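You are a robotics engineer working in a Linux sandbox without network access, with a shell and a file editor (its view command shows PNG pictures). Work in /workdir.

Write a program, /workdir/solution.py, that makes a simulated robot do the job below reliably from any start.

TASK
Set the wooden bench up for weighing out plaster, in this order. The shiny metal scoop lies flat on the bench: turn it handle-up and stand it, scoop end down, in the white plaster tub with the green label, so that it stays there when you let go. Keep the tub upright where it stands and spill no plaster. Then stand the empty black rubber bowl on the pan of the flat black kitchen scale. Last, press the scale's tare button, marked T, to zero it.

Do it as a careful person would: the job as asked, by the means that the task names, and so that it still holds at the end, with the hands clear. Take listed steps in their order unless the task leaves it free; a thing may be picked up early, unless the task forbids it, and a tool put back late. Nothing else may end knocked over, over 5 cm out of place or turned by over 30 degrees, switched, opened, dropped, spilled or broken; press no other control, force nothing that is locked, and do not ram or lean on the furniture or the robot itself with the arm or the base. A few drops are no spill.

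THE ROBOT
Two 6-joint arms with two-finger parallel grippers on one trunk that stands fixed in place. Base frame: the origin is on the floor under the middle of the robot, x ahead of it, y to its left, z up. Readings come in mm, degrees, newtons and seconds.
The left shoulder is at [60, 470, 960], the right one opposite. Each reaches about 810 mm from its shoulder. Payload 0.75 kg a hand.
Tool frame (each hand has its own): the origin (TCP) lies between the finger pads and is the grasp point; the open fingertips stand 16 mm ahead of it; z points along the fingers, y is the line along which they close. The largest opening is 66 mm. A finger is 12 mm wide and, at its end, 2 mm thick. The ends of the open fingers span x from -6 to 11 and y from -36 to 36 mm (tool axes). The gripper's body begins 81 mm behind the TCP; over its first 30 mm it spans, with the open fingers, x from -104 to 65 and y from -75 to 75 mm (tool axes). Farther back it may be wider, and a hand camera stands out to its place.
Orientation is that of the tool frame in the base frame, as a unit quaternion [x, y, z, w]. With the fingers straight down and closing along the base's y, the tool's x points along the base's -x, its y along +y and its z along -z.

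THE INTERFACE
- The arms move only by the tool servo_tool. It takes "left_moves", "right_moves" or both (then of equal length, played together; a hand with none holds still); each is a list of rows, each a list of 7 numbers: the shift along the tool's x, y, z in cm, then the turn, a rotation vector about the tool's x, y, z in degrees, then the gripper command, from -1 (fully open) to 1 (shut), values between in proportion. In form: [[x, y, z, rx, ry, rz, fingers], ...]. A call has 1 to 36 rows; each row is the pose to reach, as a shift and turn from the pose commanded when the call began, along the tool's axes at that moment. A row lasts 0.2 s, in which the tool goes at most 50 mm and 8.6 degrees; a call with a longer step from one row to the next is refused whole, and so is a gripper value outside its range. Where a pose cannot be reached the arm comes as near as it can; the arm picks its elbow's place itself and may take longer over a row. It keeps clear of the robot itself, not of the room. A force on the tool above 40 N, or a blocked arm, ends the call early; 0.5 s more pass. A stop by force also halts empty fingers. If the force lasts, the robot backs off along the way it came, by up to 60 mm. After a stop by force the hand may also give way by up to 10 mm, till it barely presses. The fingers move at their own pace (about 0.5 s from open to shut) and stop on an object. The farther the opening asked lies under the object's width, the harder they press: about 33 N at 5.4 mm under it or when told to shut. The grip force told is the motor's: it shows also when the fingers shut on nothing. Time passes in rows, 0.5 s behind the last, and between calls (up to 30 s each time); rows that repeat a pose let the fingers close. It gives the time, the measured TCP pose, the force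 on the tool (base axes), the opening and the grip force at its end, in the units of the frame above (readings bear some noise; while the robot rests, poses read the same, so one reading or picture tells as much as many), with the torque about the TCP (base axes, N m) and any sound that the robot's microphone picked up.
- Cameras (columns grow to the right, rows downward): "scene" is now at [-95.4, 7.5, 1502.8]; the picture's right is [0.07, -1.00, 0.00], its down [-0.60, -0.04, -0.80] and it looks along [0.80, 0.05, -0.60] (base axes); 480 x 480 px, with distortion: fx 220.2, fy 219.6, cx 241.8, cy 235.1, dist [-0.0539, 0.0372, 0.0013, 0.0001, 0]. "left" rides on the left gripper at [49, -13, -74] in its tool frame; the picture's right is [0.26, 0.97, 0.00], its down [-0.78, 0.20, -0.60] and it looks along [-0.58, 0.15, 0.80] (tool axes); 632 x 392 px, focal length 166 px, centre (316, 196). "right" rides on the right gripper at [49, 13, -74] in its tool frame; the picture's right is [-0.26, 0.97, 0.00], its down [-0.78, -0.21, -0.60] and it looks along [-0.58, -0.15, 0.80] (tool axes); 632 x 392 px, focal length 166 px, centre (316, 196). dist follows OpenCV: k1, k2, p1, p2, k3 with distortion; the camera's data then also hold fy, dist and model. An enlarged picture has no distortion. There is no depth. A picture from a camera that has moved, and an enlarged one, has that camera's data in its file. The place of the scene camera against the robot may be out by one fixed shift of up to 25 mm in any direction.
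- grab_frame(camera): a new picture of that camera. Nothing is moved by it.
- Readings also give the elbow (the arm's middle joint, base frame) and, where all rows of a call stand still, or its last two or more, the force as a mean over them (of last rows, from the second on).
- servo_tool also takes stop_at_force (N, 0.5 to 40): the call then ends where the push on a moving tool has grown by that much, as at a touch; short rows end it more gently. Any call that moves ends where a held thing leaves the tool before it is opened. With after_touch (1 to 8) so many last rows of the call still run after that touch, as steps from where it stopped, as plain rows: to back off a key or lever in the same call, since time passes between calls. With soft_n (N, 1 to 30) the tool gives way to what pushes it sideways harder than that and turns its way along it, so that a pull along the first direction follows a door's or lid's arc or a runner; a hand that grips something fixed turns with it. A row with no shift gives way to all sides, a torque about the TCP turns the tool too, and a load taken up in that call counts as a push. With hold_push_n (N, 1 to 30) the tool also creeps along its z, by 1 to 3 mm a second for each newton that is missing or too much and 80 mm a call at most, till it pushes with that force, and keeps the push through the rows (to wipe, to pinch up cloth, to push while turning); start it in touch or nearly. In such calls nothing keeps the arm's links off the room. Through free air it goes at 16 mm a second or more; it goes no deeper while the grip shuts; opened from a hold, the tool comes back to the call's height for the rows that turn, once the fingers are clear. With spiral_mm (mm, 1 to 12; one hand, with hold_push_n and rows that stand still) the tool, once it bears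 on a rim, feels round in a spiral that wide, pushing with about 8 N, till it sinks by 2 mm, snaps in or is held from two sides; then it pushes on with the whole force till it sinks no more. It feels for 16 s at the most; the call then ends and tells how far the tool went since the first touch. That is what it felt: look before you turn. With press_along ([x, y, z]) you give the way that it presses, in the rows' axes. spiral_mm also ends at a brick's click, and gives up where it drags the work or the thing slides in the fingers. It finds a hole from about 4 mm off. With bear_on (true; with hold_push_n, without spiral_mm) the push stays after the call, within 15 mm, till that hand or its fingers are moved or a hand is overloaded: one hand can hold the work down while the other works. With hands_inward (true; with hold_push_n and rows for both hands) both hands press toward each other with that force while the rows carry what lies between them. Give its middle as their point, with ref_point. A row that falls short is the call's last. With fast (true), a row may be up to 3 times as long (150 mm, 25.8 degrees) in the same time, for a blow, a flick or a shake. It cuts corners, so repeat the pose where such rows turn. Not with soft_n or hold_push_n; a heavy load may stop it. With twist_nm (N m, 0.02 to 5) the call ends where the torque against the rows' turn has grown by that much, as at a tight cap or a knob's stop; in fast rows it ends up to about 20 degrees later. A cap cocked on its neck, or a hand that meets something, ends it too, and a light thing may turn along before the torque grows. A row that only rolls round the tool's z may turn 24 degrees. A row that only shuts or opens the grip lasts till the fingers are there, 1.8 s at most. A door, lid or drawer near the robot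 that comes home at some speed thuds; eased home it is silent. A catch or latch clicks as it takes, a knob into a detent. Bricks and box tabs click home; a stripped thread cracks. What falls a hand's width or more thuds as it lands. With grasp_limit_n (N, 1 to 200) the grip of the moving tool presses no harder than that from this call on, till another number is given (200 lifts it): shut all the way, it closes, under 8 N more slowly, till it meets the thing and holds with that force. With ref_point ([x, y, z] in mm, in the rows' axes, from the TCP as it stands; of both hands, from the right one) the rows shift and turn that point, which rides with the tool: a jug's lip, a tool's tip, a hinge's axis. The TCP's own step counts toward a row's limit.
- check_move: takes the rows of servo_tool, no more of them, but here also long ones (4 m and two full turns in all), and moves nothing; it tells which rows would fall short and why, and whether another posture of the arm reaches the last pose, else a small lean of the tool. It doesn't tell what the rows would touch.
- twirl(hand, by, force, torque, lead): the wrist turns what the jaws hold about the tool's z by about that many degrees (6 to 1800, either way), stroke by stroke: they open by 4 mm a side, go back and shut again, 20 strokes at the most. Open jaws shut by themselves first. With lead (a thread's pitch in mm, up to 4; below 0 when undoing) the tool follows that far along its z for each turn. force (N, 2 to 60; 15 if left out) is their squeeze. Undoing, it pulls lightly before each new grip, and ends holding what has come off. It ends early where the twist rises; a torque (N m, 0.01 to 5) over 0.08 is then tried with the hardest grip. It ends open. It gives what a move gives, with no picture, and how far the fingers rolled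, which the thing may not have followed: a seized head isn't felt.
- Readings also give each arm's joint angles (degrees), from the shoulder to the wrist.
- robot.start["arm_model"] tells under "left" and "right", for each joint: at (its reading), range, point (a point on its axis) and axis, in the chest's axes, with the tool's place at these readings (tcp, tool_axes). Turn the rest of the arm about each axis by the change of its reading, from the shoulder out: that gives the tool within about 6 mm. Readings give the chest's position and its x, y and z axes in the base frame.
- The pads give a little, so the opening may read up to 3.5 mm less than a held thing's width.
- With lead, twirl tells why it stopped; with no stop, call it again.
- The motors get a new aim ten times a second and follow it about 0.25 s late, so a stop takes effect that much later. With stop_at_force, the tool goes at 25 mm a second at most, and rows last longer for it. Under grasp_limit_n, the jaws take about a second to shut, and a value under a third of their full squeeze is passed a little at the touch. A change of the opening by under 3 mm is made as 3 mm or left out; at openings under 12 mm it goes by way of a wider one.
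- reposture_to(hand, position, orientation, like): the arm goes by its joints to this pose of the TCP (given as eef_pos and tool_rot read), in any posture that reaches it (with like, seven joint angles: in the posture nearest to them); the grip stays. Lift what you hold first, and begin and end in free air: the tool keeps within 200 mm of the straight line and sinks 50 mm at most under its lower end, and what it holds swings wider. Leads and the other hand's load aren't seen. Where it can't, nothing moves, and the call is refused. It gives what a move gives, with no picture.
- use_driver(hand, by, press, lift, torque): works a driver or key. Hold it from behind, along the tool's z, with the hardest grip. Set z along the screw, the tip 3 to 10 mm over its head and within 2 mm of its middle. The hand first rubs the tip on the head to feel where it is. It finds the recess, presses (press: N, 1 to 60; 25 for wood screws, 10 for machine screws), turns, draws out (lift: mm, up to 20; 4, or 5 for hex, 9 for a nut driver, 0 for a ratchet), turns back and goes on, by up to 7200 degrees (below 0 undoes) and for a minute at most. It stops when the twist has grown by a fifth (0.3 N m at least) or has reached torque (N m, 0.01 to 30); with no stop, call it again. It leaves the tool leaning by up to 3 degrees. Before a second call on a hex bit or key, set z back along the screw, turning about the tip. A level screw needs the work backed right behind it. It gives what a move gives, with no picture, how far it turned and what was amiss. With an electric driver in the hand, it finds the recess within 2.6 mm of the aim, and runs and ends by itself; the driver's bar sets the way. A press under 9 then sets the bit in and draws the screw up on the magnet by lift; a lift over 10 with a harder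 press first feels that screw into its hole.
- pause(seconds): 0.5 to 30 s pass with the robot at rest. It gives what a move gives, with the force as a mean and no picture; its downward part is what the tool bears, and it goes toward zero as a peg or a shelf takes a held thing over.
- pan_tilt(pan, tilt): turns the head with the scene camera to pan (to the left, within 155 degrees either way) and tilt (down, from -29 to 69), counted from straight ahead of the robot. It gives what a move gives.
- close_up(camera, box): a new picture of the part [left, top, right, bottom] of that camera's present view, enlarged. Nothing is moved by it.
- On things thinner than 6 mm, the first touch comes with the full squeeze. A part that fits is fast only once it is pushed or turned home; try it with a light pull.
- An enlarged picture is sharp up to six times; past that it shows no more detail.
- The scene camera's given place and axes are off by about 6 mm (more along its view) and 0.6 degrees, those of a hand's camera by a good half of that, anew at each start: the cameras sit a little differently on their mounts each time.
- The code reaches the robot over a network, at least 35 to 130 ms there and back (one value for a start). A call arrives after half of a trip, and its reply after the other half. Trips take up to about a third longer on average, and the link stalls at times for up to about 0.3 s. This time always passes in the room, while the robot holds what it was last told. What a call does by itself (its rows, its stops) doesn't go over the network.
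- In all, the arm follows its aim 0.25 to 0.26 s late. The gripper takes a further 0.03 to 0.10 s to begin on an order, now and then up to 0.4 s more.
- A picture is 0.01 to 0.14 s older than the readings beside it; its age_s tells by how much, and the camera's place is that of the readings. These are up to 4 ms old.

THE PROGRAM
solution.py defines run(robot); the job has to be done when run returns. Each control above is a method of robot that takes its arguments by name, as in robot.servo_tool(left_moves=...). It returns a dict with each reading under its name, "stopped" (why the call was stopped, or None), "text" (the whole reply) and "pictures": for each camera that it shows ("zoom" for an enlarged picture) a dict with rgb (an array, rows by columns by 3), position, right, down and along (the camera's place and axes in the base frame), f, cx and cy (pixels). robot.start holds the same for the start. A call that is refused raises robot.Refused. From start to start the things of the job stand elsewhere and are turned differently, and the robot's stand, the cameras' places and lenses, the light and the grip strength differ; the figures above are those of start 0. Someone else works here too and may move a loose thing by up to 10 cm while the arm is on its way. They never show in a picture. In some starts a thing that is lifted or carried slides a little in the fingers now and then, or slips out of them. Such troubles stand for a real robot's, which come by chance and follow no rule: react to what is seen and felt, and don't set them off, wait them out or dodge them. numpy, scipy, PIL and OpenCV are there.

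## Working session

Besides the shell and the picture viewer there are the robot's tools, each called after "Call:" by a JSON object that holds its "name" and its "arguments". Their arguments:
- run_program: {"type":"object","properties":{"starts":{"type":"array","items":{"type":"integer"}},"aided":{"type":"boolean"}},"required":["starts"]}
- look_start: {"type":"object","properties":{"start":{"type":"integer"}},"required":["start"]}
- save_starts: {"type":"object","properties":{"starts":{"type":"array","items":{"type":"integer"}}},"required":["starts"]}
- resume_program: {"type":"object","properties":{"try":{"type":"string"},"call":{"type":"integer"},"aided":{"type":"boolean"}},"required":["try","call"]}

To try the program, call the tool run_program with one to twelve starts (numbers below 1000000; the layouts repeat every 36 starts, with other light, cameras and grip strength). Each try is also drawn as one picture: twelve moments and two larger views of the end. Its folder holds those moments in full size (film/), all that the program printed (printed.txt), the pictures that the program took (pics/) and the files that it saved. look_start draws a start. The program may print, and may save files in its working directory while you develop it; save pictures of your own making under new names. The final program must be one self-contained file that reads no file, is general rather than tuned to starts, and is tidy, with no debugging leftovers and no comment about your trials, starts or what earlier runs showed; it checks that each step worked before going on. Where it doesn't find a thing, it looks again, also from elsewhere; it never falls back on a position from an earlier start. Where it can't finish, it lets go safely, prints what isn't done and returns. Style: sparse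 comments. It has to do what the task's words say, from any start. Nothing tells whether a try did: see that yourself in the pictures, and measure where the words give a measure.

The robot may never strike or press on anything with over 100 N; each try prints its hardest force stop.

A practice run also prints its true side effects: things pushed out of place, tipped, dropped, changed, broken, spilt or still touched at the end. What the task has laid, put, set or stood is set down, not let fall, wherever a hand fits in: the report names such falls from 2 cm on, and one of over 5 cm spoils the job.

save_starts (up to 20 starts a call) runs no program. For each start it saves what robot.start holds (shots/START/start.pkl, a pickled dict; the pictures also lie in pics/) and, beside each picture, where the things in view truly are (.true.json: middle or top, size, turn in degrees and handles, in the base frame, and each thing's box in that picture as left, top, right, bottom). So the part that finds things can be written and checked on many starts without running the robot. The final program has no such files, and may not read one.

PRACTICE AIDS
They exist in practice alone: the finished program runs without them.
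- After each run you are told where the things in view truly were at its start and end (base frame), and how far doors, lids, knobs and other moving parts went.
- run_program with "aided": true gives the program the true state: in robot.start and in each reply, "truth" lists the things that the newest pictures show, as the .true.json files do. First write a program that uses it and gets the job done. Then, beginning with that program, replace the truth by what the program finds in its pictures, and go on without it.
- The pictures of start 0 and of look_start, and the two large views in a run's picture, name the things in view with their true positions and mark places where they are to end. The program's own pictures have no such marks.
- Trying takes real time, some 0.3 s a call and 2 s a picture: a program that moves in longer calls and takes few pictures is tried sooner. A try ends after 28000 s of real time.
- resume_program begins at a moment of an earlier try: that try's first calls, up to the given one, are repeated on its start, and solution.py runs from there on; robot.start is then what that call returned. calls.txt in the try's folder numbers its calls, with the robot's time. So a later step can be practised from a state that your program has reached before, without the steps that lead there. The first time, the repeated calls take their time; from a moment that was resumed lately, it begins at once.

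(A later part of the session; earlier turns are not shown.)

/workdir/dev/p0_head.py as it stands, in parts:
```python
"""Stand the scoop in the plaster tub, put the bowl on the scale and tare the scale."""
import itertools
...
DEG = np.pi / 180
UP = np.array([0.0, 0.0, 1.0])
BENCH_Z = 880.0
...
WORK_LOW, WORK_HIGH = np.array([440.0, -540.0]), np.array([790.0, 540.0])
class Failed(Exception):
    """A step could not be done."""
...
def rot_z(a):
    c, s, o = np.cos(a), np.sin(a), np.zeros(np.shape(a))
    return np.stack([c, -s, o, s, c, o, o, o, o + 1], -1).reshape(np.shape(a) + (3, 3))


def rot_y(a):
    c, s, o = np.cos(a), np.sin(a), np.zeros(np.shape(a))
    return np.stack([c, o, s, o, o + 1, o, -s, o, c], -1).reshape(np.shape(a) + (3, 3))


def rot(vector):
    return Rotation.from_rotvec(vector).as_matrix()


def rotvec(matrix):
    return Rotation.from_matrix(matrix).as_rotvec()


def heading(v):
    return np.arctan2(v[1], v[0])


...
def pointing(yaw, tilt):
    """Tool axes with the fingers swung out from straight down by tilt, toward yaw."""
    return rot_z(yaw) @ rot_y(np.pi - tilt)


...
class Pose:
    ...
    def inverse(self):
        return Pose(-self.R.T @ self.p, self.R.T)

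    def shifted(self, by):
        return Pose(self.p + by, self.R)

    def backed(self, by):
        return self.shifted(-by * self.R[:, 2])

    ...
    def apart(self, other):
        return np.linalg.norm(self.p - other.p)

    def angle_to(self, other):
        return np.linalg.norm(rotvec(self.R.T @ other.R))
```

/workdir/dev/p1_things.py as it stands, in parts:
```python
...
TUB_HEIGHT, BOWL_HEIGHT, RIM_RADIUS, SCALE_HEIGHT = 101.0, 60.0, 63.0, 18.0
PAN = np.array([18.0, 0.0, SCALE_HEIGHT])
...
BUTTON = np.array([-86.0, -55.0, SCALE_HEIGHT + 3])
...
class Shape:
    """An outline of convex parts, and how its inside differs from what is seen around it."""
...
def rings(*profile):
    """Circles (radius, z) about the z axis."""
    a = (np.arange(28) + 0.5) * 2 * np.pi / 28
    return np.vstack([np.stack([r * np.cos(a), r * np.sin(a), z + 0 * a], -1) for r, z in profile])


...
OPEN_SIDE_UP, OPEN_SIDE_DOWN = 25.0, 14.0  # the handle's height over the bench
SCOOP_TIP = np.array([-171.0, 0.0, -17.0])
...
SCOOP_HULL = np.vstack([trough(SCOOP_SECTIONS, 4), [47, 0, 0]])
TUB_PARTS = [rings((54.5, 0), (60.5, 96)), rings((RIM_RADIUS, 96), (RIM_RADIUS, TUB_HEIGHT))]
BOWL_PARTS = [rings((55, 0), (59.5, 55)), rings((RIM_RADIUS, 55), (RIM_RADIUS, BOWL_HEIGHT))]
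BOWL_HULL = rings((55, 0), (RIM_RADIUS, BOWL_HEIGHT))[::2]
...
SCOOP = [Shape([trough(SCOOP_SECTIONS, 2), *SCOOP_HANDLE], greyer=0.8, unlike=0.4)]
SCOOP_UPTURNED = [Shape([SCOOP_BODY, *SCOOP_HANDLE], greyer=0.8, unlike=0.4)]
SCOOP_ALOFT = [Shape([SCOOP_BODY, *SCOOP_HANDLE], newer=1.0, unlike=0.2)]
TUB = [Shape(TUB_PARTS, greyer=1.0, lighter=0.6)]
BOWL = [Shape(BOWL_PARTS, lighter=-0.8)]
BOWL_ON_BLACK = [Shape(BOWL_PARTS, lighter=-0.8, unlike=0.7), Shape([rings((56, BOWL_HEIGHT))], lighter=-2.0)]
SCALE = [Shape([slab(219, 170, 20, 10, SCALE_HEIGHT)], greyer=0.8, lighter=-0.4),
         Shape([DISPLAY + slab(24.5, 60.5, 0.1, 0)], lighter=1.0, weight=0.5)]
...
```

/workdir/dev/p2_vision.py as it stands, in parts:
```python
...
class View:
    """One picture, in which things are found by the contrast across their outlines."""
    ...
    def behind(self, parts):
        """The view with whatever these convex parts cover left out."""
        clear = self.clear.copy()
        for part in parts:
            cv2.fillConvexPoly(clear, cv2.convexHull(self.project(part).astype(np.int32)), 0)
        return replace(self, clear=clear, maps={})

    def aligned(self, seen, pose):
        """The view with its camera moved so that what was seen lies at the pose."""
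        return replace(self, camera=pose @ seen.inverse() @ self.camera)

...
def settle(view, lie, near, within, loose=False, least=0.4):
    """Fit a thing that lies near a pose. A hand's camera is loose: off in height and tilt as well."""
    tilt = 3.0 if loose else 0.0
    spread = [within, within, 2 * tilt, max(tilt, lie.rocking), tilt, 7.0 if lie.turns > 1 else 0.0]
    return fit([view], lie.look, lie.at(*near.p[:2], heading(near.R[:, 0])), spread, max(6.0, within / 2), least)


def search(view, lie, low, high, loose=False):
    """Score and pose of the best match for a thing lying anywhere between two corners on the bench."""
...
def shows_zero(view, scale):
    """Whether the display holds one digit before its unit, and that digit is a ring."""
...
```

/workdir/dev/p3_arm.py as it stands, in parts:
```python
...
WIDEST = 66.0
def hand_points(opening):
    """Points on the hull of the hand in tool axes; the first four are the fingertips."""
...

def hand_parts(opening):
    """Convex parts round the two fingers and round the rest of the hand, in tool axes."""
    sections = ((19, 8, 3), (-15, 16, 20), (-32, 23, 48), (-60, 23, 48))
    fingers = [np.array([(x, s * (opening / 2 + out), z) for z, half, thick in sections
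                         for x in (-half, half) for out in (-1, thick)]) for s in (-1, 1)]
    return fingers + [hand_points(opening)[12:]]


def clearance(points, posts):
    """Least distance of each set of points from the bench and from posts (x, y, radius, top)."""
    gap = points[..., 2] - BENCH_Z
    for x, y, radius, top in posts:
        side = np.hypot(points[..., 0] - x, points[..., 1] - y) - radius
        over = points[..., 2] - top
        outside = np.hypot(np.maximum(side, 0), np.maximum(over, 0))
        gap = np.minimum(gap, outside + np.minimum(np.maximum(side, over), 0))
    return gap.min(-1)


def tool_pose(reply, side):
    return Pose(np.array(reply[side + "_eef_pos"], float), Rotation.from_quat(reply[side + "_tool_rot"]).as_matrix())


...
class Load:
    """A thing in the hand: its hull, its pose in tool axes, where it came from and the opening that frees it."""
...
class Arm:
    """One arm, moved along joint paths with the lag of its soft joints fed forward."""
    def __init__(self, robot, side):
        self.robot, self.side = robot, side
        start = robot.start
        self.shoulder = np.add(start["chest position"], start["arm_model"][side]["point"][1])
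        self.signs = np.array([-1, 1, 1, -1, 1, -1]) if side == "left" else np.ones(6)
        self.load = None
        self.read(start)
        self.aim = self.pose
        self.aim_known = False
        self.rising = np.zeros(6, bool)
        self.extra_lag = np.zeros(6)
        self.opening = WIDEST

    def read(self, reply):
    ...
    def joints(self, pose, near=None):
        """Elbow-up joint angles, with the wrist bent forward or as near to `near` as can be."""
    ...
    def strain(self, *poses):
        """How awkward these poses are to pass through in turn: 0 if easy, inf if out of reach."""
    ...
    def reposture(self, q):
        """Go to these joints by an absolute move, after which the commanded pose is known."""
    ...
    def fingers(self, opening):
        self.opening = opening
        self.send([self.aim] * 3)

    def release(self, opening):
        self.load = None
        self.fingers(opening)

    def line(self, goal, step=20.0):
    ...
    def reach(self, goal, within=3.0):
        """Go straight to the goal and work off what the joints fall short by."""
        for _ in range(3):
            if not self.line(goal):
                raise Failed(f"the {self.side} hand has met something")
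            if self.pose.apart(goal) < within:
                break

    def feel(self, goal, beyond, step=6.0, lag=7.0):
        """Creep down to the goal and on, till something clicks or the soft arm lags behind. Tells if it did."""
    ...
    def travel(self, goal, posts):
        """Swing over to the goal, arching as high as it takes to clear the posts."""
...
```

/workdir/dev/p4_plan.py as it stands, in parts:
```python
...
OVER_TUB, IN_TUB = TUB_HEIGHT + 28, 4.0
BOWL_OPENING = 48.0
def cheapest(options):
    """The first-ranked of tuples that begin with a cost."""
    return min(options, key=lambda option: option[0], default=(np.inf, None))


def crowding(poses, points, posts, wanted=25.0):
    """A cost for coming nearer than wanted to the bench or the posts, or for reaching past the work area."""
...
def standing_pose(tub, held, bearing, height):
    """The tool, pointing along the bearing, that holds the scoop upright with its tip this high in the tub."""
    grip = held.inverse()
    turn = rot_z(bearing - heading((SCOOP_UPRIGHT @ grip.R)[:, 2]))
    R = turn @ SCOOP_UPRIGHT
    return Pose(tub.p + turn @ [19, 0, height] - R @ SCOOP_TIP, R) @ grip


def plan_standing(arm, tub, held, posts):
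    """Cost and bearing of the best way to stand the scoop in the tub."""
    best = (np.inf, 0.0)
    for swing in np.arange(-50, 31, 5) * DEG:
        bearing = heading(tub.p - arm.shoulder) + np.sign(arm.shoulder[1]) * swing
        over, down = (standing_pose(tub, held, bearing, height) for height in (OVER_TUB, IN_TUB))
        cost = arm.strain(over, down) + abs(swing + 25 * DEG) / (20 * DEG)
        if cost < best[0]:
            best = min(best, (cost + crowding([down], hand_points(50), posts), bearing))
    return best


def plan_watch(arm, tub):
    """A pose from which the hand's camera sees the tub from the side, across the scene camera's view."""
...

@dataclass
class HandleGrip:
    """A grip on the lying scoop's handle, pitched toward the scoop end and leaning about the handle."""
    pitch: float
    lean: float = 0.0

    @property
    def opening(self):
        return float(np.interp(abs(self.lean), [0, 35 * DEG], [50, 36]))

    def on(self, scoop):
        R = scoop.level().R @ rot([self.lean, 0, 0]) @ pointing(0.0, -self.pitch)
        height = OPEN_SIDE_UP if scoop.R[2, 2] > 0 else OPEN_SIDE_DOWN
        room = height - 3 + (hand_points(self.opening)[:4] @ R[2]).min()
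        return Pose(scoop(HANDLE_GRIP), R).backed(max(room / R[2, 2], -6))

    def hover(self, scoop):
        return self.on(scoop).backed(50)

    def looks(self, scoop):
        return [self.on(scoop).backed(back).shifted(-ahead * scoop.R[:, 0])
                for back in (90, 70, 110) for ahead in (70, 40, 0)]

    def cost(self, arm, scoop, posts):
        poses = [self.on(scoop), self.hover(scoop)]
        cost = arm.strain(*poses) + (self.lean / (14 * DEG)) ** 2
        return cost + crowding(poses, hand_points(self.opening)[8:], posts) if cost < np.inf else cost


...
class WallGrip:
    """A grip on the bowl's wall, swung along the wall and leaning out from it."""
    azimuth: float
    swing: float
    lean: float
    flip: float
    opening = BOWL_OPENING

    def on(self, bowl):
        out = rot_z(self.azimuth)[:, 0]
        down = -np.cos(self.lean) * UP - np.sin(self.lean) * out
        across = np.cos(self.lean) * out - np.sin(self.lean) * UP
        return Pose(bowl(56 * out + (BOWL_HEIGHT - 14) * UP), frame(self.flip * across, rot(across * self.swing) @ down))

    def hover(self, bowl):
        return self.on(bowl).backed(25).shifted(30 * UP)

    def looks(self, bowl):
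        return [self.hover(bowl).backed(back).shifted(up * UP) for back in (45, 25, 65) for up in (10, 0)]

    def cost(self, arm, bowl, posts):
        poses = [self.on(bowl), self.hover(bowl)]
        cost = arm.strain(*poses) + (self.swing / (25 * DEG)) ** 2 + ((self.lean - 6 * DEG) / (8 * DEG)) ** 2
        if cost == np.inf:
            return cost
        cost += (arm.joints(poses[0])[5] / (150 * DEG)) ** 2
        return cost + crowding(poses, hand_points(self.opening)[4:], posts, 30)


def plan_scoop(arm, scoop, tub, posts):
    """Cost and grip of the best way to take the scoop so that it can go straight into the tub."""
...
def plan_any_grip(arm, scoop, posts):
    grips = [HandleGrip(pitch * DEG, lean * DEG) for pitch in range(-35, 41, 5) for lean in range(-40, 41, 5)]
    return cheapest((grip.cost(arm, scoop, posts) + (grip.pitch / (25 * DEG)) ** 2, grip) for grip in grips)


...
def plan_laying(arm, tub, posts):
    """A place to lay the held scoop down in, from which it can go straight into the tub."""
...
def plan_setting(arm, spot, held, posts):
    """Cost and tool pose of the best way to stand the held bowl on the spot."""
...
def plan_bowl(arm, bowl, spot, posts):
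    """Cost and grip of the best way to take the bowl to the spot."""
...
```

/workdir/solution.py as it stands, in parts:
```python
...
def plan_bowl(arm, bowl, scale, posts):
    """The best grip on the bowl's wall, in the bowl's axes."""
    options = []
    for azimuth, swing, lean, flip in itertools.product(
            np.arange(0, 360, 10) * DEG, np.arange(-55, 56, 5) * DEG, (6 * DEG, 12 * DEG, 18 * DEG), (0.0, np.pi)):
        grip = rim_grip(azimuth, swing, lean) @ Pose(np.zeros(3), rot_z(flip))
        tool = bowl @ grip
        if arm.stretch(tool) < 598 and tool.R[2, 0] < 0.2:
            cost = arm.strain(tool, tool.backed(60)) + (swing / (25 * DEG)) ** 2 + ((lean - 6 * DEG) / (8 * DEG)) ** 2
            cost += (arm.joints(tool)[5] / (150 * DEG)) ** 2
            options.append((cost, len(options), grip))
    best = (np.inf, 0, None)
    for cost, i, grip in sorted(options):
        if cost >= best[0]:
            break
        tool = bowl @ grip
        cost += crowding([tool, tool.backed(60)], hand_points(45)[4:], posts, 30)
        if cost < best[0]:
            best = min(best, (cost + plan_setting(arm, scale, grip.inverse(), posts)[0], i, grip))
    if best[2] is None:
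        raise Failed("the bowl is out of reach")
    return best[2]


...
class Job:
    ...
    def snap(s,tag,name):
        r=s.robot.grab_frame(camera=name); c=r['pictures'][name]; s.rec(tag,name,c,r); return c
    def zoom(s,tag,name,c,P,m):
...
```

```bash
cd /workdir/dev && export OMP_NUM_THREADS=1 OPENBLAS_NUM_THREADS=1 && python - <<'E'
s=open('p1_things.py').read()
s=s.replace('''BOWL = [Shape(BOWL_PARTS, lighter=-0.8)]
BOWL_ON_BLACK = [''','BOWL = [')
a=s.index('@dataclass\nclass Lie')
s=s[:a]+'''@dataclass
class Lie:
    """A way for a thing to lie: its look, the score that tells it, and how high and how turned it may be."""
    look: list
    sure: float
    turns: int = 1
    height: float = 0.0
    roll: float = 0.0
    rocking: float = 0.0

    def at(self, x, y, yaw):
        return Pose(np.array([x, y, BENCH_Z + self.height]), rot_z(yaw) @ rot([self.roll, 0, 0]))

    def parts(self, pose):
        return [pose(part) for part in self.look[0].parts]


LIES = {"scale": [Lie(SCALE, 0.45, 24)], "tub": [Lie(TUB, 0.42)], "bowl": [Lie(BOWL, 0.52)],
        "scoop": [Lie(SCOOP, 0.39, 24, OPEN_SIDE_UP, 0.0, 8.0),
                  Lie(SCOOP_UPTURNED, 0.39, 24, OPEN_SIDE_DOWN, np.pi, 6.0)]}
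BOWL_ON_PAN = Lie(BOWL, 0.52, height=SCALE_HEIGHT)


'''
open('p1_things.py','w').write(s)
E
cat > p5_job.py <<'E'
# ---------------------------------------------------------------- the job

class Bench:
    """Where the things are, as the cameras tell it."""

    def __init__(self, robot, arms):
        self.robot, self.arms = robot, arms
        self.seen, self.lies = {}, {}  # in the scene camera's own reckoning
        self.errors = {}  # where a hand's camera has shown how far that is out
        self.scoop_in_tub = False
        self.scene = None

    def view(self, reply, name):
        for arm in self.arms:
            arm.read(reply)
        picture = reply["pictures"][name]
        axes = np.array([picture[axis] for axis in ("right", "down", "along")], float).T
        return View(picture, Pose(np.array(picture["position"], float), axes),
                    np.ones(picture["rgb"].shape[:2], np.float32))

    def whole(self, camera):
        return self.view(self.robot.grab_frame(camera=camera), camera)

    def zoom(self, camera, box):
        return self.view(self.robot.close_up(camera=camera, box=box), "zoom")

    def scene_at(self, pose):
        return self.zoom("scene", self.scene.box(pose(rings((165, 0), (165, 70)))))

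    def from_hand(self, arm):
        return self.whole(arm.side).behind(map(arm.pose, finger_parts(arm.width)))

    def error_at(self, point):
        if not self.errors:
            return np.zeros(3)
        places, errors = zip(*self.errors.values())
        return np.average(errors, 0, 1 / (30 + np.linalg.norm(np.array(places) - point, axis=1)) ** 2)

    def place(self, name):
        return self.seen[name].shifted(self.error_at(self.seen[name].p))

    def confirm(self, name, pose):
        """Take over what a hand's camera has measured: as the scene camera's error, or else as a move."""
        lying = self.lies[name].at(*pose.p[:2], heading(pose.R[:, 0]))
        if lying.apart(self.place(name)) < (30 if self.errors else 50):
            self.errors[name] = (self.seen[name].p, lying.p - self.seen[name].p)
        self.seen[name] = lying.shifted(-self.error_at(self.seen[name].p))

    def posts(self, but=None):
        """The things as upright cylinders to keep clear of."""
        sizes = {"tub": ([0, 0, 0], 80, 230) if self.scoop_in_tub else ([0, 0, 0], RIM_RADIUS, TUB_HEIGHT),
                 "bowl": ([0, 0, 0], RIM_RADIUS, BOWL_HEIGHT), "scoop": ([-65, 0, 0], 105, 20),
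                 "scale": ([0, 0, 0], 115, SCALE_HEIGHT)}
        return [(*self.place(name)(middle)[:2], radius, self.seen[name].p[2] + height)
                for name, (middle, radius, height) in sizes.items() if name in self.seen and name != but]

    def masks(self, name, where):
        """The other things, as far as they could be taken for this one or hide it."""
        others = {"scoop": ("scale", "tub", "bowl"), "bowl": ("tub",), "scale": ("bowl",), "tub": ()}[name]
        return [part for other in others if other in self.seen for part in self.lies[other].parts(where(other))]

    def search_scene(self, view, name):
        """Find the thing in a view of the whole bench, and check it in an enlarged one."""
        self.seen.pop(name, None)
        masks = self.masks(name, self.seen.get)
        leads = [(*search(view.behind(masks), lie, WORK_LOW, WORK_HIGH), lie) for lie in LIES[name]]
        _, lead, lie = max(leads, key=lambda entry: entry[0])
        near, lies = self.scene_at(lead).behind(masks), LIES[name]
        if name == "bowl" and "scale" in self.seen and lead.apart(self.seen["scale"]) < 125:
            lies = [BOWL_ON_PAN]
        score, pose, lie = max(((*settle(near, lie, lead, 15.0, least=0.7), lie) for lie in lies),
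                               key=lambda entry: entry[0])
        if score > lie.sure:
            self.seen[name], self.lies[name] = lie.at(*pose.p[:2], heading(pose.R[:, 0])), lie

    def survey(self, *names):
        if self.scene is None:
            self.robot.pan_tilt(pan=0, tilt=42)
            self.scene = self.whole("scene")
        corners = [(x, y, BENCH_Z) for x in (WORK_LOW[0], WORK_HIGH[0]) for y in (WORK_LOW[1], WORK_HIGH[1])]
        view = self.zoom("scene", self.scene.box(np.array(corners)))
        for name in names:
            self.search_scene(view, name)

    def search_from(self, arm, names):
        """Look over the arm's half of the bench with its hand's camera."""
        middle = np.array([380, arm.shoulder[1] / 2, BENCH_Z + 340])
        arm.opening = WIDEST
        arm.travel(Pose(middle, pointing(0.0, 33 * DEG)), self.posts())
        view = self.from_hand(arm)
        low, high = np.maximum(WORK_LOW, middle[:2] - 360), np.minimum(WORK_HIGH, middle[:2] + 420)
        for name in names:
            masked = view.behind(self.masks(name, self.place))
            score, pose, lie = max(((*search(masked, lie, low, high, True), lie) for lie in LIES[name]),
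                                   key=lambda entry: entry[0])
            if score > lie.sure:
                lying = lie.at(*pose.p[:2], heading(pose.R[:, 0]))
                self.seen[name], self.lies[name] = lying.shifted(-self.error_at(pose.p)), lie

    def close_look(self, arm, name, near):
        """The thing's pose as the hand's camera has it, sought round a pose."""
        view, lie = self.from_hand(arm).behind(self.masks(name, self.place)), self.lies[name]
        score, pose = settle(view, lie, near, 18.0, True)
        if score < lie.sure + 0.15:
            score, pose = max((score, pose), search(view, lie, near.p - 120, near.p + 120, True),
                              key=lambda entry: entry[0])
        if score < lie.sure:
            raise Failed(f"the {arm.side} hand does not see the {name}")
        return pose


class TubWatch:
    """Follows the scoop over the tub from two sides, by what has changed since the tub stood alone."""

    def __init__(self, bench, watcher):
        self.bench, self.watcher, self.tub = bench, watcher, bench.place("tub")
        watcher.opening = WIDEST
        watcher.travel(plan_watch(watcher, self.tub), bench.posts())
        space = rings((135, -20), (135, 370))
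        self.tubs = {"scene": bench.seen["tub"], watcher.side: self.tub}
        self.boxes = {camera: bench.whole(camera).box(tub(space)) for camera, tub in self.tubs.items()}
        self.backgrounds = {camera: bench.zoom(camera, box) for camera, box in self.boxes.items()}

    def views(self):
        """Both pictures, with each camera moved so that it has the tub in the same place."""
        views = []
        for camera, box in self.boxes.items():
            view, spread = replace(self.bench.zoom(camera, box), before=self.backgrounds[camera]), [20, 20, 0, 0, 0, 0]
            if camera != "scene":
                view = view.behind(map(self.watcher.pose, finger_parts(WIDEST)))
                spread = [22, 22, 18, 4, 4, 0]
            score, self.tubs[camera] = fit([view], TUB, self.tubs[camera], spread, 12.0)
            if score < 0.35:
                raise Failed("the tub is not where it was")
            views.append(view.aligned(self.tubs[camera], self.tub))
        return views

    def held_scoop(self, worker):
        views = [view.behind(map(worker.pose, hand_parts(worker.width))) for view in self.views()]
        best = (-1.0, None)
        for pivot in (0, -20, 20, -40):
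            near = worker.pose @ Pose(np.zeros(3), rot_y(pivot * DEG)) @ worker.load.held
            best = max(best, fit(views, SCOOP_ALOFT, near, [15, 15, 15, 6, 8, 4], 12.0), key=lambda entry: entry[0])
            if best[0] > 0.55:
                break
        if best[0] < 0.4:
            raise Failed("the scoop is not seen over the tub")
        return best[1]

    def scoop_stands(self, released):
        views = [view.behind(map(self.tub, TUB_PARTS)) for view in self.views()]
        score, scoop = fit(views, SCOOP_ALOFT, released, [8, 25, 25, 20, 10, 10], 14.0, 0.3)
        return score > 0.35 and scoop.R[2, 0] > np.cos(40 * DEG)


class Job:
    def __init__(self, robot):
        self.robot = robot
        self.arms = [Arm(robot, "left"), Arm(robot, "right")]
        self.bench = Bench(robot, self.arms)

    def rest(self, arm):
        return Pose(np.array([250.0, np.sign(arm.shoulder[1]) * 640, BENCH_Z + 270]), pointing(0.0, 0.0))

    def park(self, *arms):
        for arm in arms or self.arms:
            if arm.pose.apart(self.rest(arm)) > 40:
                arm.travel(self.rest(arm), self.bench.posts())

    def find(self, *names):
        """With the arms out of the way, find these things; look from the hands for what the head misses."""
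        self.park()
        self.bench.survey(*names)
        for arm in self.arms:
            missing = [name for name in names if name not in self.bench.seen]
            if missing:
                self.bench.search_from(arm, missing)
                self.park()
        missing = [name for name in names if name not in self.bench.seen]
        if missing:
            raise Failed(f"the {' and the '.join(missing)} cannot be found")

    def take(self, arm, name, grip, hull):
        """Close in till the thing is seen twice in one place, then grip it and lift it."""
        bench = self.bench
        pose, posts = bench.place(name), bench.posts()
        _, look = cheapest((arm.strain(look) + crowding([look], hand_points(WIDEST), posts, 40) + 0.7 * rank, look)
                           for rank, look in enumerate(grip.looks(pose)))
        arm.opening = WIDEST
        arm.travel(look, posts)
        pose = bench.close_look(arm, name, pose)
        arm.opening = grip.opening
        for _ in range(4):
            if pose.apart(bench.place(name)) > 60:
                raise Failed(f"the {name} has moved")
            arm.reach(grip.hover(pose))
            before, pose = pose, bench.close_look(arm, name, pose)
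            if np.linalg.norm((pose.p - before.p)[:2]) < 7:
                break
        else:
            raise Failed(f"the {name} does not keep still")
        bench.confirm(name, pose)
        arm.reach(grip.on(pose))
        arm.fingers(0)
        if not grip.widths[0] < arm.width < grip.widths[1]:
            arm.fingers(grip.opening)
            raise Failed(f"the {arm.side} hand has no proper hold of the {name}")
        held = grip.on(pose).inverse() @ bench.lies[name].at(0, 0, heading(pose.R[:, 0])).shifted(0)
        held = Pose(grip.on(pose).inverse()(pose.p), held.R)
        arm.load = Load(hull, held, arm.pose @ held, grip.opening)
        del bench.seen[name]
        lifts = [arm.pose.backed(back).shifted(up * UP) for back, up in ((15, 35), (35, 20), (55, 5))]
        arm.line(min(lifts, key=arm.strain))

    def put_down(self, arm, tool):
        """Lower what the hand holds till it bears, let go and draw back."""
        arm.travel(tool.shifted(35 * UP), self.bench.posts())
        arm.reach(tool.shifted(20 * UP))
        if not arm.feel(tool, 30):
            raise Failed(f"the {arm.side} hand finds nothing to put its load on")
        arm.release(arm.load.opening)
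        self.withdraw(arm)

    def withdraw(self, arm):
        ways = [arm.pose.backed(back).shifted(up * UP) for back, up in ((35, 50), (55, 30), (80, 5))]
        arm.line(min(ways, key=arm.strain))

    def let_go(self):
        """Put back whatever is held and take the hands away from the things."""
        for arm in self.arms:
            if arm.load:
                self.put_down(arm, arm.load.source @ arm.load.held.inverse())
            elif arm.pose.p[2] < BENCH_Z + 110 or arm.opening == 0:
                arm.fingers(max(arm.opening, 40))
                self.withdraw(arm)

    def take_scoop(self, arm, grip):
        self.take(arm, "scoop", grip, SCOOP_HULL)
        look = self.bench.lies["scoop"].look
        score, scoop = fit([self.bench.from_hand(arm)], look, arm.pose @ arm.load.held, [5, 3, 4, 6, 10, 3], 8.0)
        if score > 0.45:
            arm.load.held = arm.pose.inverse() @ scoop

    def grip_for_standing(self):
        """The arm and grip that take the scoop into the tub. Lays the scoop down anew if that helps."""
        bench = self.bench
        for allowed in (9, np.inf):
            scoop, tub, posts = bench.place("scoop"), bench.place("tub"), bench.posts("scoop")
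            cost, grip, arm = cheapest((*plan_scoop(arm, scoop, tub, posts), arm) for arm in self.arms)
            if cost < allowed:
                return arm, grip
            cost, grip, arm = cheapest((*plan_any_grip(arm, scoop, posts), arm) for arm in self.arms)
            if cost == np.inf:
                break
            self.take_scoop(arm, grip)
            self.put_down(arm, plan_laying(arm, tub, posts) @ arm.load.held.inverse())
            self.find("scoop")
        raise Failed("the scoop is out of reach")

    def stand_scoop(self):
        bench = self.bench
        self.find("scale", "tub", "bowl", "scoop")
        if not bench.errors:
            self.look_at_scale()
        worker, grip = self.grip_for_standing()
        self.park(worker)
        watch = TubWatch(bench, self.arms[worker is self.arms[0]])
        self.take_scoop(worker, grip)
        tub, load, posts = watch.tub, worker.load, bench.posts()
        cost, bearing = plan_standing(worker, tub, load.held, posts)
        if cost == np.inf:
            raise Failed("the scoop has turned in the fingers")
        worker.travel(standing_pose(tub, load.held, bearing, OVER_TUB), posts)
        for _ in range(6):
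            load.held = worker.pose.inverse() @ watch.held_scoop(worker)
            over = standing_pose(tub, load.held, bearing, OVER_TUB - 10)
            miss = (over @ load.held)(SCOOP_TIP) - (worker.pose @ load.held)(SCOOP_TIP)
            if np.linalg.norm(miss[:2]) < 7 and over.angle_to(worker.pose) < 6 * DEG:
                break
            worker.reach(over)
        else:
            raise Failed("the scoop does not line up with the tub")
        worker.reach(standing_pose(tub, load.held, bearing, OVER_TUB - 20))
        if worker.feel(standing_pose(tub, load.held, bearing, 25), 0, step=12.0, lag=10.0):
            worker.line(over)
            raise Failed("the scoop has caught on the tub")
        worker.feel(standing_pose(tub, load.held, bearing, IN_TUB), 24)
        released = worker.pose @ load.held
        worker.release(30)
        worker.fingers(WIDEST)
        bench.scoop_in_tub = True
        worker.line(worker.pose.backed(90).shifted(20 * UP))
        self.park(worker)
        if not watch.scoop_stands(released):
            raise Failed("the scoop does not stand in the tub")

    def plan_press(self, scale):
        cost, tool, arm = cheapest((*plan_press(arm, scale(BUTTON), self.bench.posts("scale")), arm)
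                                   for arm in self.arms)
        if cost == np.inf:
            raise Failed("the scale is out of reach")
        return arm, tool

    def look_at_scale(self):
        bench = self.bench
        arm, press = self.plan_press(bench.place("scale"))
        arm.opening = WIDEST
        arm.travel(press.shifted([15, 0, 105]), bench.posts())
        scale = bench.close_look(arm, "scale", bench.place("scale"))
        bench.confirm("scale", scale)
        return scale

    def bowl_offset(self):
        """How far the bowl stands from the middle of the pan."""
        self.find("scale", "tub", "bowl")
        return self.bench.seen["bowl"].p - self.bench.seen["scale"](PAN)

    def set_bowl(self):
        bench = self.bench
        if np.linalg.norm(self.bowl_offset()) < 20:
            return
        bowl, pan, posts = bench.place("bowl"), bench.place("scale")(PAN), bench.posts("bowl")
        cost, grip, arm = cheapest((*plan_bowl(arm, bowl, pan, posts), arm) for arm in self.arms)
        if cost == np.inf:
            raise Failed("the bowl is out of reach")
        self.take(arm, "bowl", grip, BOWL_HULL)
        self.put_down(arm, plan_setting(arm, pan, arm.load.held, posts)[1])
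        bench.seen["bowl"], bench.lies["bowl"] = bench.seen["scale"] @ Pose(PAN), BOWL_ON_PAN
        if np.linalg.norm(self.bowl_offset()) > 20:
            raise Failed("the bowl does not stand in the middle of the pan")

    def tare(self):
        bench = self.bench
        scale = self.look_at_scale()
        arm, press = self.plan_press(scale)
        arm.opening = 0
        for _ in range(4):
            arm.reach(Pose(scale(BUTTON) + 20 * UP, press.R).backed(16), within=1.5)
            before, scale = scale, bench.close_look(arm, "scale", scale)
            if np.linalg.norm(scale(BUTTON) - before(BUTTON)) < 4:
                break
        press = Pose(scale(BUTTON), press.R).backed(16)
        arm.reach(press.shifted(8 * UP), within=1.5)
        arm.feel(press, 30, step=3.0, lag=16.0)
        arm.line(press.shifted(100 * UP))
        self.park()
        self.find("scale")
        if not shows_zero(bench.scene_at(bench.seen["scale"]), bench.seen["scale"]):
            raise Failed("the scale does not show zero")

    def attempt(self, step):
        for _ in range(5):
            try:
                step()
                return True
            except (Failed, self.robot.Refused) as trouble:
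                print(f"Trouble: {trouble}.")
                self.let_go()
        return False

    def run(self):
        for arm in self.arms:
            arm.reposture(arm.joints(self.rest(arm)))
        steps = [("stand the scoop in the tub", self.stand_scoop), ("stand the bowl on the scale", self.set_bowl),
                 ("tare the scale", self.tare)]
        while steps and self.attempt(steps[0][1]):
            steps.pop(0)
        self.park()
        print("Not done: " + "; ".join(text for text, _ in steps) + "." if steps else "Done.")


def run(robot):
    Job(robot).run()
E
python - <<'E'
s=open('/workdir/dev/p3_arm.py').read()
a=s.index('def hand_parts'); b=s.index('def clearance')
s=s[:a]+'''def finger_parts(opening):
    """A convex part round each finger, in tool axes."""
    sections = ((19, 8, 3), (-15, 16, 20), (-32, 23, 48), (-60, 23, 48))
    return [np.array([(x, s * (opening / 2 + out), z) for z, half, thick in sections
                      for x in (-half, half) for out in (-1, thick)]) for s in (-1, 1)]


def hand_parts(opening):
    return finger_parts(opening) + [hand_points(opening)[12:]]


'''+s[b:]
open('/workdir/dev/p3_arm.py','w').write(s)
s=open('/workdir/dev/p4_plan.py').read()
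s=s.replace('''    lean: float = 0.0

    @property''','''    lean: float = 0.0
    widths = (9.0, 24.0)

    @property''').replace('''    opening = BOWL_OPENING
''','''    widths = (1.0, 12.0)
    opening = BOWL_OPENING
''')
open('/workdir/dev/p4_plan.py','w').write(s)
E
cat > spy.py <<'E'


# ================= DEV ONLY
import pickle, sys, time as _time
np.set_printoptions(precision=1, suppress=True, linewidth=200)
REC, FITS, TRUTH, LOG = [], [], {}, open('log.txt', 'w')
def _where(n=1):
    f, out = sys._getframe(2), []
    while f:
        c = f.f_code.co_name
        if c in ('held_scoop','scoop_stands','close_look','search_scene','search_from','take_scoop','take','put_down','look_at_scale','tare','stand_scoop','set_bowl','views','__init__','survey','let_go','feel','reach','travel','park','withdraw','fingers','search','reposture'):
            out.append(c + (':' + f.f_locals['name'] if 'name' in f.f_locals else ''))
        f = f.f_back
    return '<'.join(out[:n])
def _t(n):
    t = TRUTH.get(n)
    return t and (t.get('centre'), t.get('yaw'), t.get('tilt'), t.get('handles'))
class Spy:
    def __init__(s, r): s.r = r; s.start = r.start; s.Refused = r.Refused; s.n = 0
    def __getattr__(s, n):
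        def f(**k):
            s.n += 1
            try: o = getattr(s.r, n)(**k)
            except s.Refused as e: print('REFUSED', n, e); raise
            for t in o.get('truth', []): TRUTH[t['name']] = t
            ex = [l for l in o['text'].split('\n') if not l.startswith(('clock','left','right','chest','head pan','taken')) and 'times; it' not in l and l != 'heard: click']
            if ex: print('   NOTE', s.n, _where(3), str(ex)[:260])
            sd = 'left' if 'left_moves' in k else 'right' if 'right_moves' in k else k.get('hand')
            if sd:
                a = JOB.arms[sd == 'right']; p = tool_pose(o, sd)
                print(s.n, o['clock'], _where(3), sd, p.p, 'w', o[sd + '_width'], 'F', o[sd + '_force'], 'q', o[sd + '_joint angles'], 'click' if 'click' in o['text'] else '', file=LOG, flush=True)
            for name, pic in (o.get('pictures') or {}).items():
                p = {a: b for a, b in pic.items() if a != 'rgb'}; p['png'] = cv2.imencode('.png', pic['rgb'])[1]; pic['id'] = len(REC)
                REC.append(dict(tag=_where(3), call=s.n, cam=k.get('camera'), zoom=name == 'zoom', pic=p, truth=dict(TRUTH),
                                arms={a.side: (tool_pose(o, a.side).p, tool_pose(o, a.side).R, o[a.side + '_width'], a.load and (a.load.held.p, a.load.held.R)) for a in JOB.arms}))
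                print(s.n, o['clock'], 'pic', pic['id'], _where(3), 'scoop', _t('flour scoop'), 'tub', _t('plaster tub'), 'bowl', _t('rubber bowl'), file=LOG, flush=True)
            return o
        return f
_fit = fit
def fit(views, look, pose, *a, **k):
    s, p = _fit(views, look, pose, *a, **k)
    name = [n for n in ('SCOOP','SCOOP_UPTURNED','SCOOP_ALOFT','TUB','BOWL','SCALE') if globals()[n] is look][0]
    w = _where(3)
    FITS.append(dict(tag=w, look=name, score=s, pose=(p.p, p.R), prior=(pose.p, pose.R), args=(a, k),
                     views=[dict(id=v.picture['id'], cam=(v.camera.p, v.camera.R), clear=cv2.imencode('.png', v.clear.astype(np.uint8))[1], before=v.before and v.before.picture['id']) for v in views]))
    if not w.startswith('search<'):
        print('      fit', len(FITS) - 1, w, name, round(s, 2), p.p, 'd', p.p - pose.p, rotvec(pose.R.T @ p.R) / DEG, file=LOG, flush=True)
    return s, p
def run(robot):
    global JOB
    JOB = Job(Spy(robot))
    try: JOB.run()
    finally:
        pickle.dump((REC, FITS), open('rec2.pkl', 'wb')); print('calls', JOB.robot.n, 'pics', len(REC), 'clock', JOB.arms[0].reply['clock'], 'cpu', round(_time.process_time()))
E
cat > build.sh <<'E'
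cd /workdir/dev; cat p0_head.py p1_things.py p2_vision.py p3_arm.py p4_plan.py p5_job.py $@ > ../solution.py; python -m py_compile ../solution.py; python -m pyflakes ../solution.py 2>/dev/null
E
sh build.sh spy.py; wc ../solution.py
```

```text
 1181  6596 55407 ../solution.py
```

Call:
{"name": "run_program", "arguments": {"starts": [0,12], "aided": true}}

```text
start 0: the program crashed; ended at 7 s after 4 calls; force stops 0; side effects: none; picture: runs/009_start0/film.png
truly, at the start (base frame, mm): flour scoop middle [579.0, 360.0, 901.0], turned -84.0 degrees; plaster tub middle [688.0, 108.0, 930.0], turned 95.0 degrees; rubber bowl middle [569.0, -101.0, 910.0], turned 83.0 degrees; kitchen scale pan top [578.0, -280.0, 898.0], turned -90.0 degrees; kitchen scale tare button middle [474.0, -335.0, 899.0], slid to -0.0 (shut 0.0, open 2.0); kitchen scale middle [560.0, -280.0, 889.0], turned -90.0 degrees
truly, at the end (base frame, mm): flour scoop middle [579.0, 360.0, 901.0], turned -84.0 degrees; plaster tub middle [688.0, 108.0, 930.0], turned 95.0 degrees; rubber bowl middle [569.0, -101.0, 910.0], turned 83.0 degrees; kitchen scale pan top [578.0, -280.0, 898.0], turned -90.0 degrees; kitchen scale tare button middle [474.0, -335.0, 899.0], slid to -0.0 (shut 0.0, open 2.0)
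truly, parts that move: kitchen scale tare button slides from 0 (shut) to 2 (open) mm: -0 at the start, -0 to -0 on the way, -0 at the end
calls 4 pics 0 clock 2.8 cpu 0
Traceback (most recent call last):
  File "solution.py", line 1179, in run
    try: JOB.run()
         ~~~~~~~^^
  File "solution.py", line 1120, in run
    while steps and self.attempt(steps[0][1]):
                    ~~~~~~~~~~~~^^^^^^^^^^^^^
  File "solution.py", line 1108, in attempt
    step()
    ~~~~^^
  File "solution.py", line 1016, in stand_scoop
    self.find("scale", "tub", "bowl", "scoop")
    ~~~~~~~~~^^^^^^^^^^^^^^^^^^^^^^^^^^^^^^^^^
  File "solution.py", line 927, in find
    self.bench.survey(*names)
    ~~~~~~~~~~~~~~~~~^^^^^^^^
  File "solution.py", line 833, in survey
    self.scene = self.whole("scene")
                 ~~~~~~~~~~^^^^^^^^^
  File "solution.py", line 776, in whole
    return self.view(self.robot.grab_frame(camera=camera), camera)
                     ~~~~~~~~~~~~~~~~~~~~~^^^^^^^^^^^^^^^
  File "solution.py", line 1162, in f
    arms={a.side: (tool_pose(o, a.side).p, tool_pose(o, a.side).R, o[a.side + '_width'], a.load and (a.load.held.p, a.load.held.R)) for a in JOB.arms}))
                   ~~~~~~~~~^^^^^^^^^^^
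  File "solution.py", line 377, in tool_pose
    return Pose(np.array(reply[side + "_eef_pos"], float), Rotation.from_quat(reply[side + "_tool_rot"]).as_matrix())
                         ~~~~~^^^^^^^^^^^^^^^^^^^
KeyError: 'left_eef_pos'

start 12: the program crashed; ended at 5 s after 4 calls; force stops 0; side effects: none; picture: runs/009_start12/film.png
truly, at the start (base frame, mm): flour scoop middle [612.0, 239.0, 901.0], turned -1.0 degrees; plaster tub middle [641.0, 90.0, 930.0], turned -130.0 degrees; rubber bowl middle [563.0, -107.0, 910.0], turned 78.0 degrees; kitchen scale pan top [578.0, -280.0, 898.0], turned -90.0 degrees; kitchen scale tare button middle [474.0, -335.0, 899.0], slid to -0.0 (shut 0.0, open 2.0); kitchen scale middle [560.0, -280.0, 889.0], turned -90.0 degrees
truly, at the end (base frame, mm): flour scoop middle [612.0, 239.0, 901.0], turned -1.0 degrees; plaster tub middle [641.0, 90.0, 930.0], turned -130.0 degrees; rubber bowl middle [563.0, -107.0, 910.0], turned 78.0 degrees; kitchen scale pan top [578.0, -280.0, 898.0], turned -90.0 degrees
truly, parts that move: kitchen scale tare button slides from 0 (shut) to 2 (open) mm: -0 at the start, -0 to -0 on the way, -0 at the end
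calls 4 pics 0 clock 0.9 cpu 0
Traceback (most recent call last):
  File "solution.py", line 1179, in run
    try: JOB.run()
         ~~~~~~~^^
  File "solution.py", line 1120, in run
    while steps and self.attempt(steps[0][1]):
                    ~~~~~~~~~~~~^^^^^^^^^^^^^
  File "solution.py", line 1108, in attempt
    step()
    ~~~~^^
  File "solution.py", line 1016, in stand_scoop
    self.find("scale", "tub", "bowl", "scoop")
    ~~~~~~~~~^^^^^^^^^^^^^^^^^^^^^^^^^^^^^^^^^
  File "solution.py", line 927, in find
    self.bench.survey(*names)
    ~~~~~~~~~~~~~~~~~^^^^^^^^
  File "solution.py", line 833, in survey
    self.scene = self.whole("scene")
                 ~~~~~~~~~~^^^^^^^^^
  File "solution.py", line 776, in whole
    return self.view(self.robot.grab_frame(camera=camera), camera)
                     ~~~~~~~~~~~~~~~~~~~~~^^^^^^^^^^^^^^^
  File "solution.py", line 1162, in f
    arms={a.side: (tool_pose(o, a.side).p, tool_pose(o, a.side).R, o[a.side + '_width'], a.load and (a.load.held.p, a.load.held.R)) for a in JOB.arms}))
                   ~~~~~~~~~^^^^^^^^^^^
  File "solution.py", line 377, in tool_pose
    return Pose(np.array(reply[side + "_eef_pos"], float), Rotation.from_quat(reply[side + "_tool_rot"]).as_matrix())
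                         ~~~~~^^^^^^^^^^^^^^^^^^^
KeyError: 'left_eef_pos'
```

```bash
cd /workdir/dev && python - <<'E'
s=open('p5_job.py').read()
s=s.replace('''    def view(self, reply, name):
        for arm in self.arms:
            arm.read(reply)
''','''    def steady(self):
        """Let the arms come to rest and read where they are."""
        reply = self.robot.pause(seconds=0.6)
        for arm in self.arms:
            arm.read(reply)

    def view(self, reply, name):
''')
s=s.replace('''    def from_hand(self, arm):
''','''    def from_hand(self, arm):
        self.steady()
''')
s=s.replace('''        space = rings((135''','''        bench.steady()
        space = rings((135''')
s=s.replace('''        views = []
        for camera, box''','''        self.bench.steady()
        views = []
        for camera, box''')
open('p5_job.py','w').write(s)
s=open('spy.py').read()
s=s.replace("(tool_pose(o, a.side).p, tool_pose(o, a.side).R, o[a.side + '_width'],","(a.pose.p, a.pose.R, a.width,")
s=s.replace("o['clock'], 'pic'","o.get('clock'), 'pic'")
open('spy.py','w').write(s)
E
sh build.sh spy.py; grep -n "def steady" ../solution.py
```

```text
767:    def steady(self):
```

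Call:
{"name": "run_program", "arguments": {"starts": [0,12], "aided": true}}

```text
start 0: the program ran to its end; ended at 291 s after 171 calls; force stops 1, the hardest at 40 N; side effects: none; picture: runs/010_start0/film.png
truly, at the start (base frame, mm): flour scoop middle [579.0, 360.0, 901.0], turned -84.0 degrees; plaster tub middle [688.0, 108.0, 930.0], turned 95.0 degrees; rubber bowl middle [569.0, -101.0, 910.0], turned 83.0 degrees; kitchen scale pan top [578.0, -280.0, 898.0], turned -90.0 degrees; kitchen scale tare button middle [474.0, -335.0, 899.0], slid to -0.0 (shut 0.0, open 2.0); kitchen scale middle [560.0, -280.0, 889.0], turned -90.0 degrees
truly, at the end (base frame, mm): flour scoop middle [671.0, 133.0, 987.0], turned 140.0 degrees; plaster tub middle [688.0, 108.0, 930.0], turned 95.0 degrees; rubber bowl middle [572.0, -278.0, 928.0], turned 50.0 degrees; kitchen scale pan top [578.0, -280.0, 898.0], turned -90.0 degrees; kitchen scale tare button middle [474.0, -335.0, 899.0], slid to -0.0 (shut 0.0, open 2.0)
truly, parts that move: kitchen scale tare button slides from 0 (shut) to 2 (open) mm: -0 at the start, -0 to 1.1 on the way, -0 at the end; laser measure key slides from 0 (shut) to 4 (open) mm: -0 at the start, -0 to -0 on the way, -0 at the end; cordless driver chuck turns from 0 (shut) to 360 (open) degrees: -0 at the start, -0 to -0 on the way, -0 at the end; cordless driver trigger slides from 0 (shut) to 8 (open) mm: -0 at the start, -0 to -0 on the way, -0 at the end; cordless driver direction switch turns from 0 (shut) to 90 (open) degrees: 0 at the start, 0 to 0 on the way, 0 at the end; fourth hinge screw slides from 0 (shut) to 10 (open) mm: 0 at the start, 0 to 0 on the way, 0 at the end; third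 hinge screw slides from 0 (shut) to 10 (open) mm: 0 at the start, 0 to 0 on the way, 0 at the end; second hinge screw slides from 0 (shut) to 10 (open) mm: 0 at the start, 0 to 0 on the way, 0 at the end
24 travel<park<set_bowl ['stops so far: 1, the hardest at 40 N']
   NOTE 129 travel<take:bowl<set_bowl ['stops so far: 1, the hardest at 40 N']
   NOTE 130 travel<take:bowl<set_bowl ['stops so far: 1, the hardest at 40 N']
   NOTE 131 close_look:bowl<take:bowl<set_bowl ['stops so far: 1, the hardest at 40 N']
   NOTE 133 reach<take:bowl<set_bowl ['stops so far: 1, the hardest at 40 N']
   NOTE 134 close_look:bowl<take:bowl<set_bowl ['stops so far: 1, the hardest at 40 N']
   NOTE 136 reach<take:bowl<set_bowl ['stops so far: 1, the hardest at 40 N']
   NOTE 137 fingers<take:bowl<set_bowl ['stops so far: 1, the hardest at 40 N']
   NOTE 138 take:bowl<set_bowl ['stops so far: 1, the hardest at 40 N']
   NOTE 139 reposture<travel<put_down ['stops so far: 1, the hardest at 40 N']
   NOTE 140 travel<put_down<set_bowl ['stops so far: 1, the hardest at 40 N']
   NOTE 141 reach<put_down<set_bowl ['stops so far: 1, the hardest at 40 N']
   NOTE 142 feel<put_down<set_bowl ['stops so far: 1, the hardest at 40 N']
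   NOTE 143 feel<put_down<set_bowl ['stops so far: 1, the hardest at 40 N']
   NOTE 144 feel<put_down<set_bowl ['stops so far: 1, the hardest at 40 N']
   NOTE 145 feel<put_down<set_bowl ['stops so far: 1, the hardest at 40 N']
   NOTE 146 feel<put_down<set_bowl ['stops so far: 1, the hardest at 40 N']
   NOTE 147 feel<put_down<set_bowl ['stops so far: 1, the hardest at 40 N']
   NOTE 148 fingers<put_down<set_bowl ['stops so far: 1, the hardest at 40 N']
   NOTE 149 withdraw<put_down<set_bowl ['stops so far: 1, the hardest at 40 N']
   NOTE 150 travel<park<set_bowl ['stops so far: 1, the hardest at 40 N']
   NOTE 151 travel<park<set_bowl ['stops so far: 1, the hardest at 40 N']
   NOTE 156 travel<look_at_scale<tare ['stops so far: 1, the hardest at 40 N']
   NOTE 157 close_look:scale<look_at_scale<tare ['stops so far: 1, the hardest at 40 N']
   NOTE 159 reach<tare ['stops so far: 1, the hardest at 40 N']
   NOTE 160 reach<tare ['stops so far: 1, the hardest at 40 N']
   NOTE 161 reach<tare ['stops so far: 1, the hardest at 40 N']
   NOTE 162 close_look:scale<tare ['stops so far: 1, the hardest at 40 N']
   NOTE 164 reach<tare ['stops so far: 1, the hardest at 40 N']
   NOTE 165 feel<tare ['stops so far: 1, the hardest at 40 N']
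   NOTE 166 feel<tare ['stops so far: 1, the hardest at 40 N']
   NOTE 167 tare ['stops so far: 1, the hardest at 40 N']
   NOTE 168 travel<park<tare ['stops so far: 1, the hardest at 40 N']
Done.
calls 171 pics 51 clock 276.1 cpu 34

start 12: the program ran to its end; ended at 296 s after 184 calls; force stops 0; side effects: none; picture: runs/010_start12/film.png
truly, at the start (base frame, mm): flour scoop middle [612.0, 239.0, 901.0], turned -1.0 degrees; plaster tub middle [641.0, 90.0, 930.0], turned -130.0 degrees; rubber bowl middle [563.0, -107.0, 910.0], turned 78.0 degrees; kitchen scale pan top [578.0, -280.0, 898.0], turned -90.0 degrees; kitchen scale tare button middle [474.0, -335.0, 899.0], slid to -0.0 (shut 0.0, open 2.0); kitchen scale middle [560.0, -280.0, 889.0], turned -90.0 degrees
truly, at the end (base frame, mm): flour scoop middle [626.0, 117.0, 985.0], turned 125.0 degrees; plaster tub middle [641.0, 91.0, 930.0], turned -130.0 degrees; rubber bowl middle [590.0, -276.0, 928.0], turned 7.0 degrees; kitchen scale tare button middle [474.0, -335.0, 899.0], slid to -0.0 (shut 0.0, open 2.0)
truly, parts that move: kitchen scale tare button slides from 0 (shut) to 2 (open) mm: -0 at the start, -0 to -0 on the way, -0 at the end; cordless driver chuck turns from 0 (shut) to 360 (open) degrees: -0 at the start, -0 to -0 on the way, -0 at the end; cordless driver direction switch turns from 0 (shut) to 90 (open) degrees: 0 at the start, 0 to 0 on the way, 0 at the end; fourth hinge screw slides from 0 (shut) to 10 (open) mm: 0 at the start, 0 to 0 on the way, 0 at the end; third hinge screw slides from 0 (shut) to 10 (open) mm: 0 at the start, 0 to 0 on the way, 0 at the end; cordless driver trigger slides from 0 (shut) to 8 (open) mm: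 -0 at the start, -0 to -0 on the way, -0 at the end; third rail dowel slides from 0 (shut) to 14 (open) mm: 0 at the start, 0 to 0 on the way, 0 at the end; laser measure key slides from 0 (shut) to 4 (open) mm: -0 at the start, -0 to -0 on the way, -0 at the end
Trouble: the right hand does not see the scale.
Trouble: the right hand does not see the scale.
Trouble: the right hand does not see the scale.
Trouble: the right hand does not see the scale.
Trouble: the right hand does not see the scale.
Not done: tare the scale.
calls 184 pics 48 clock 285.5 cpu 35
```

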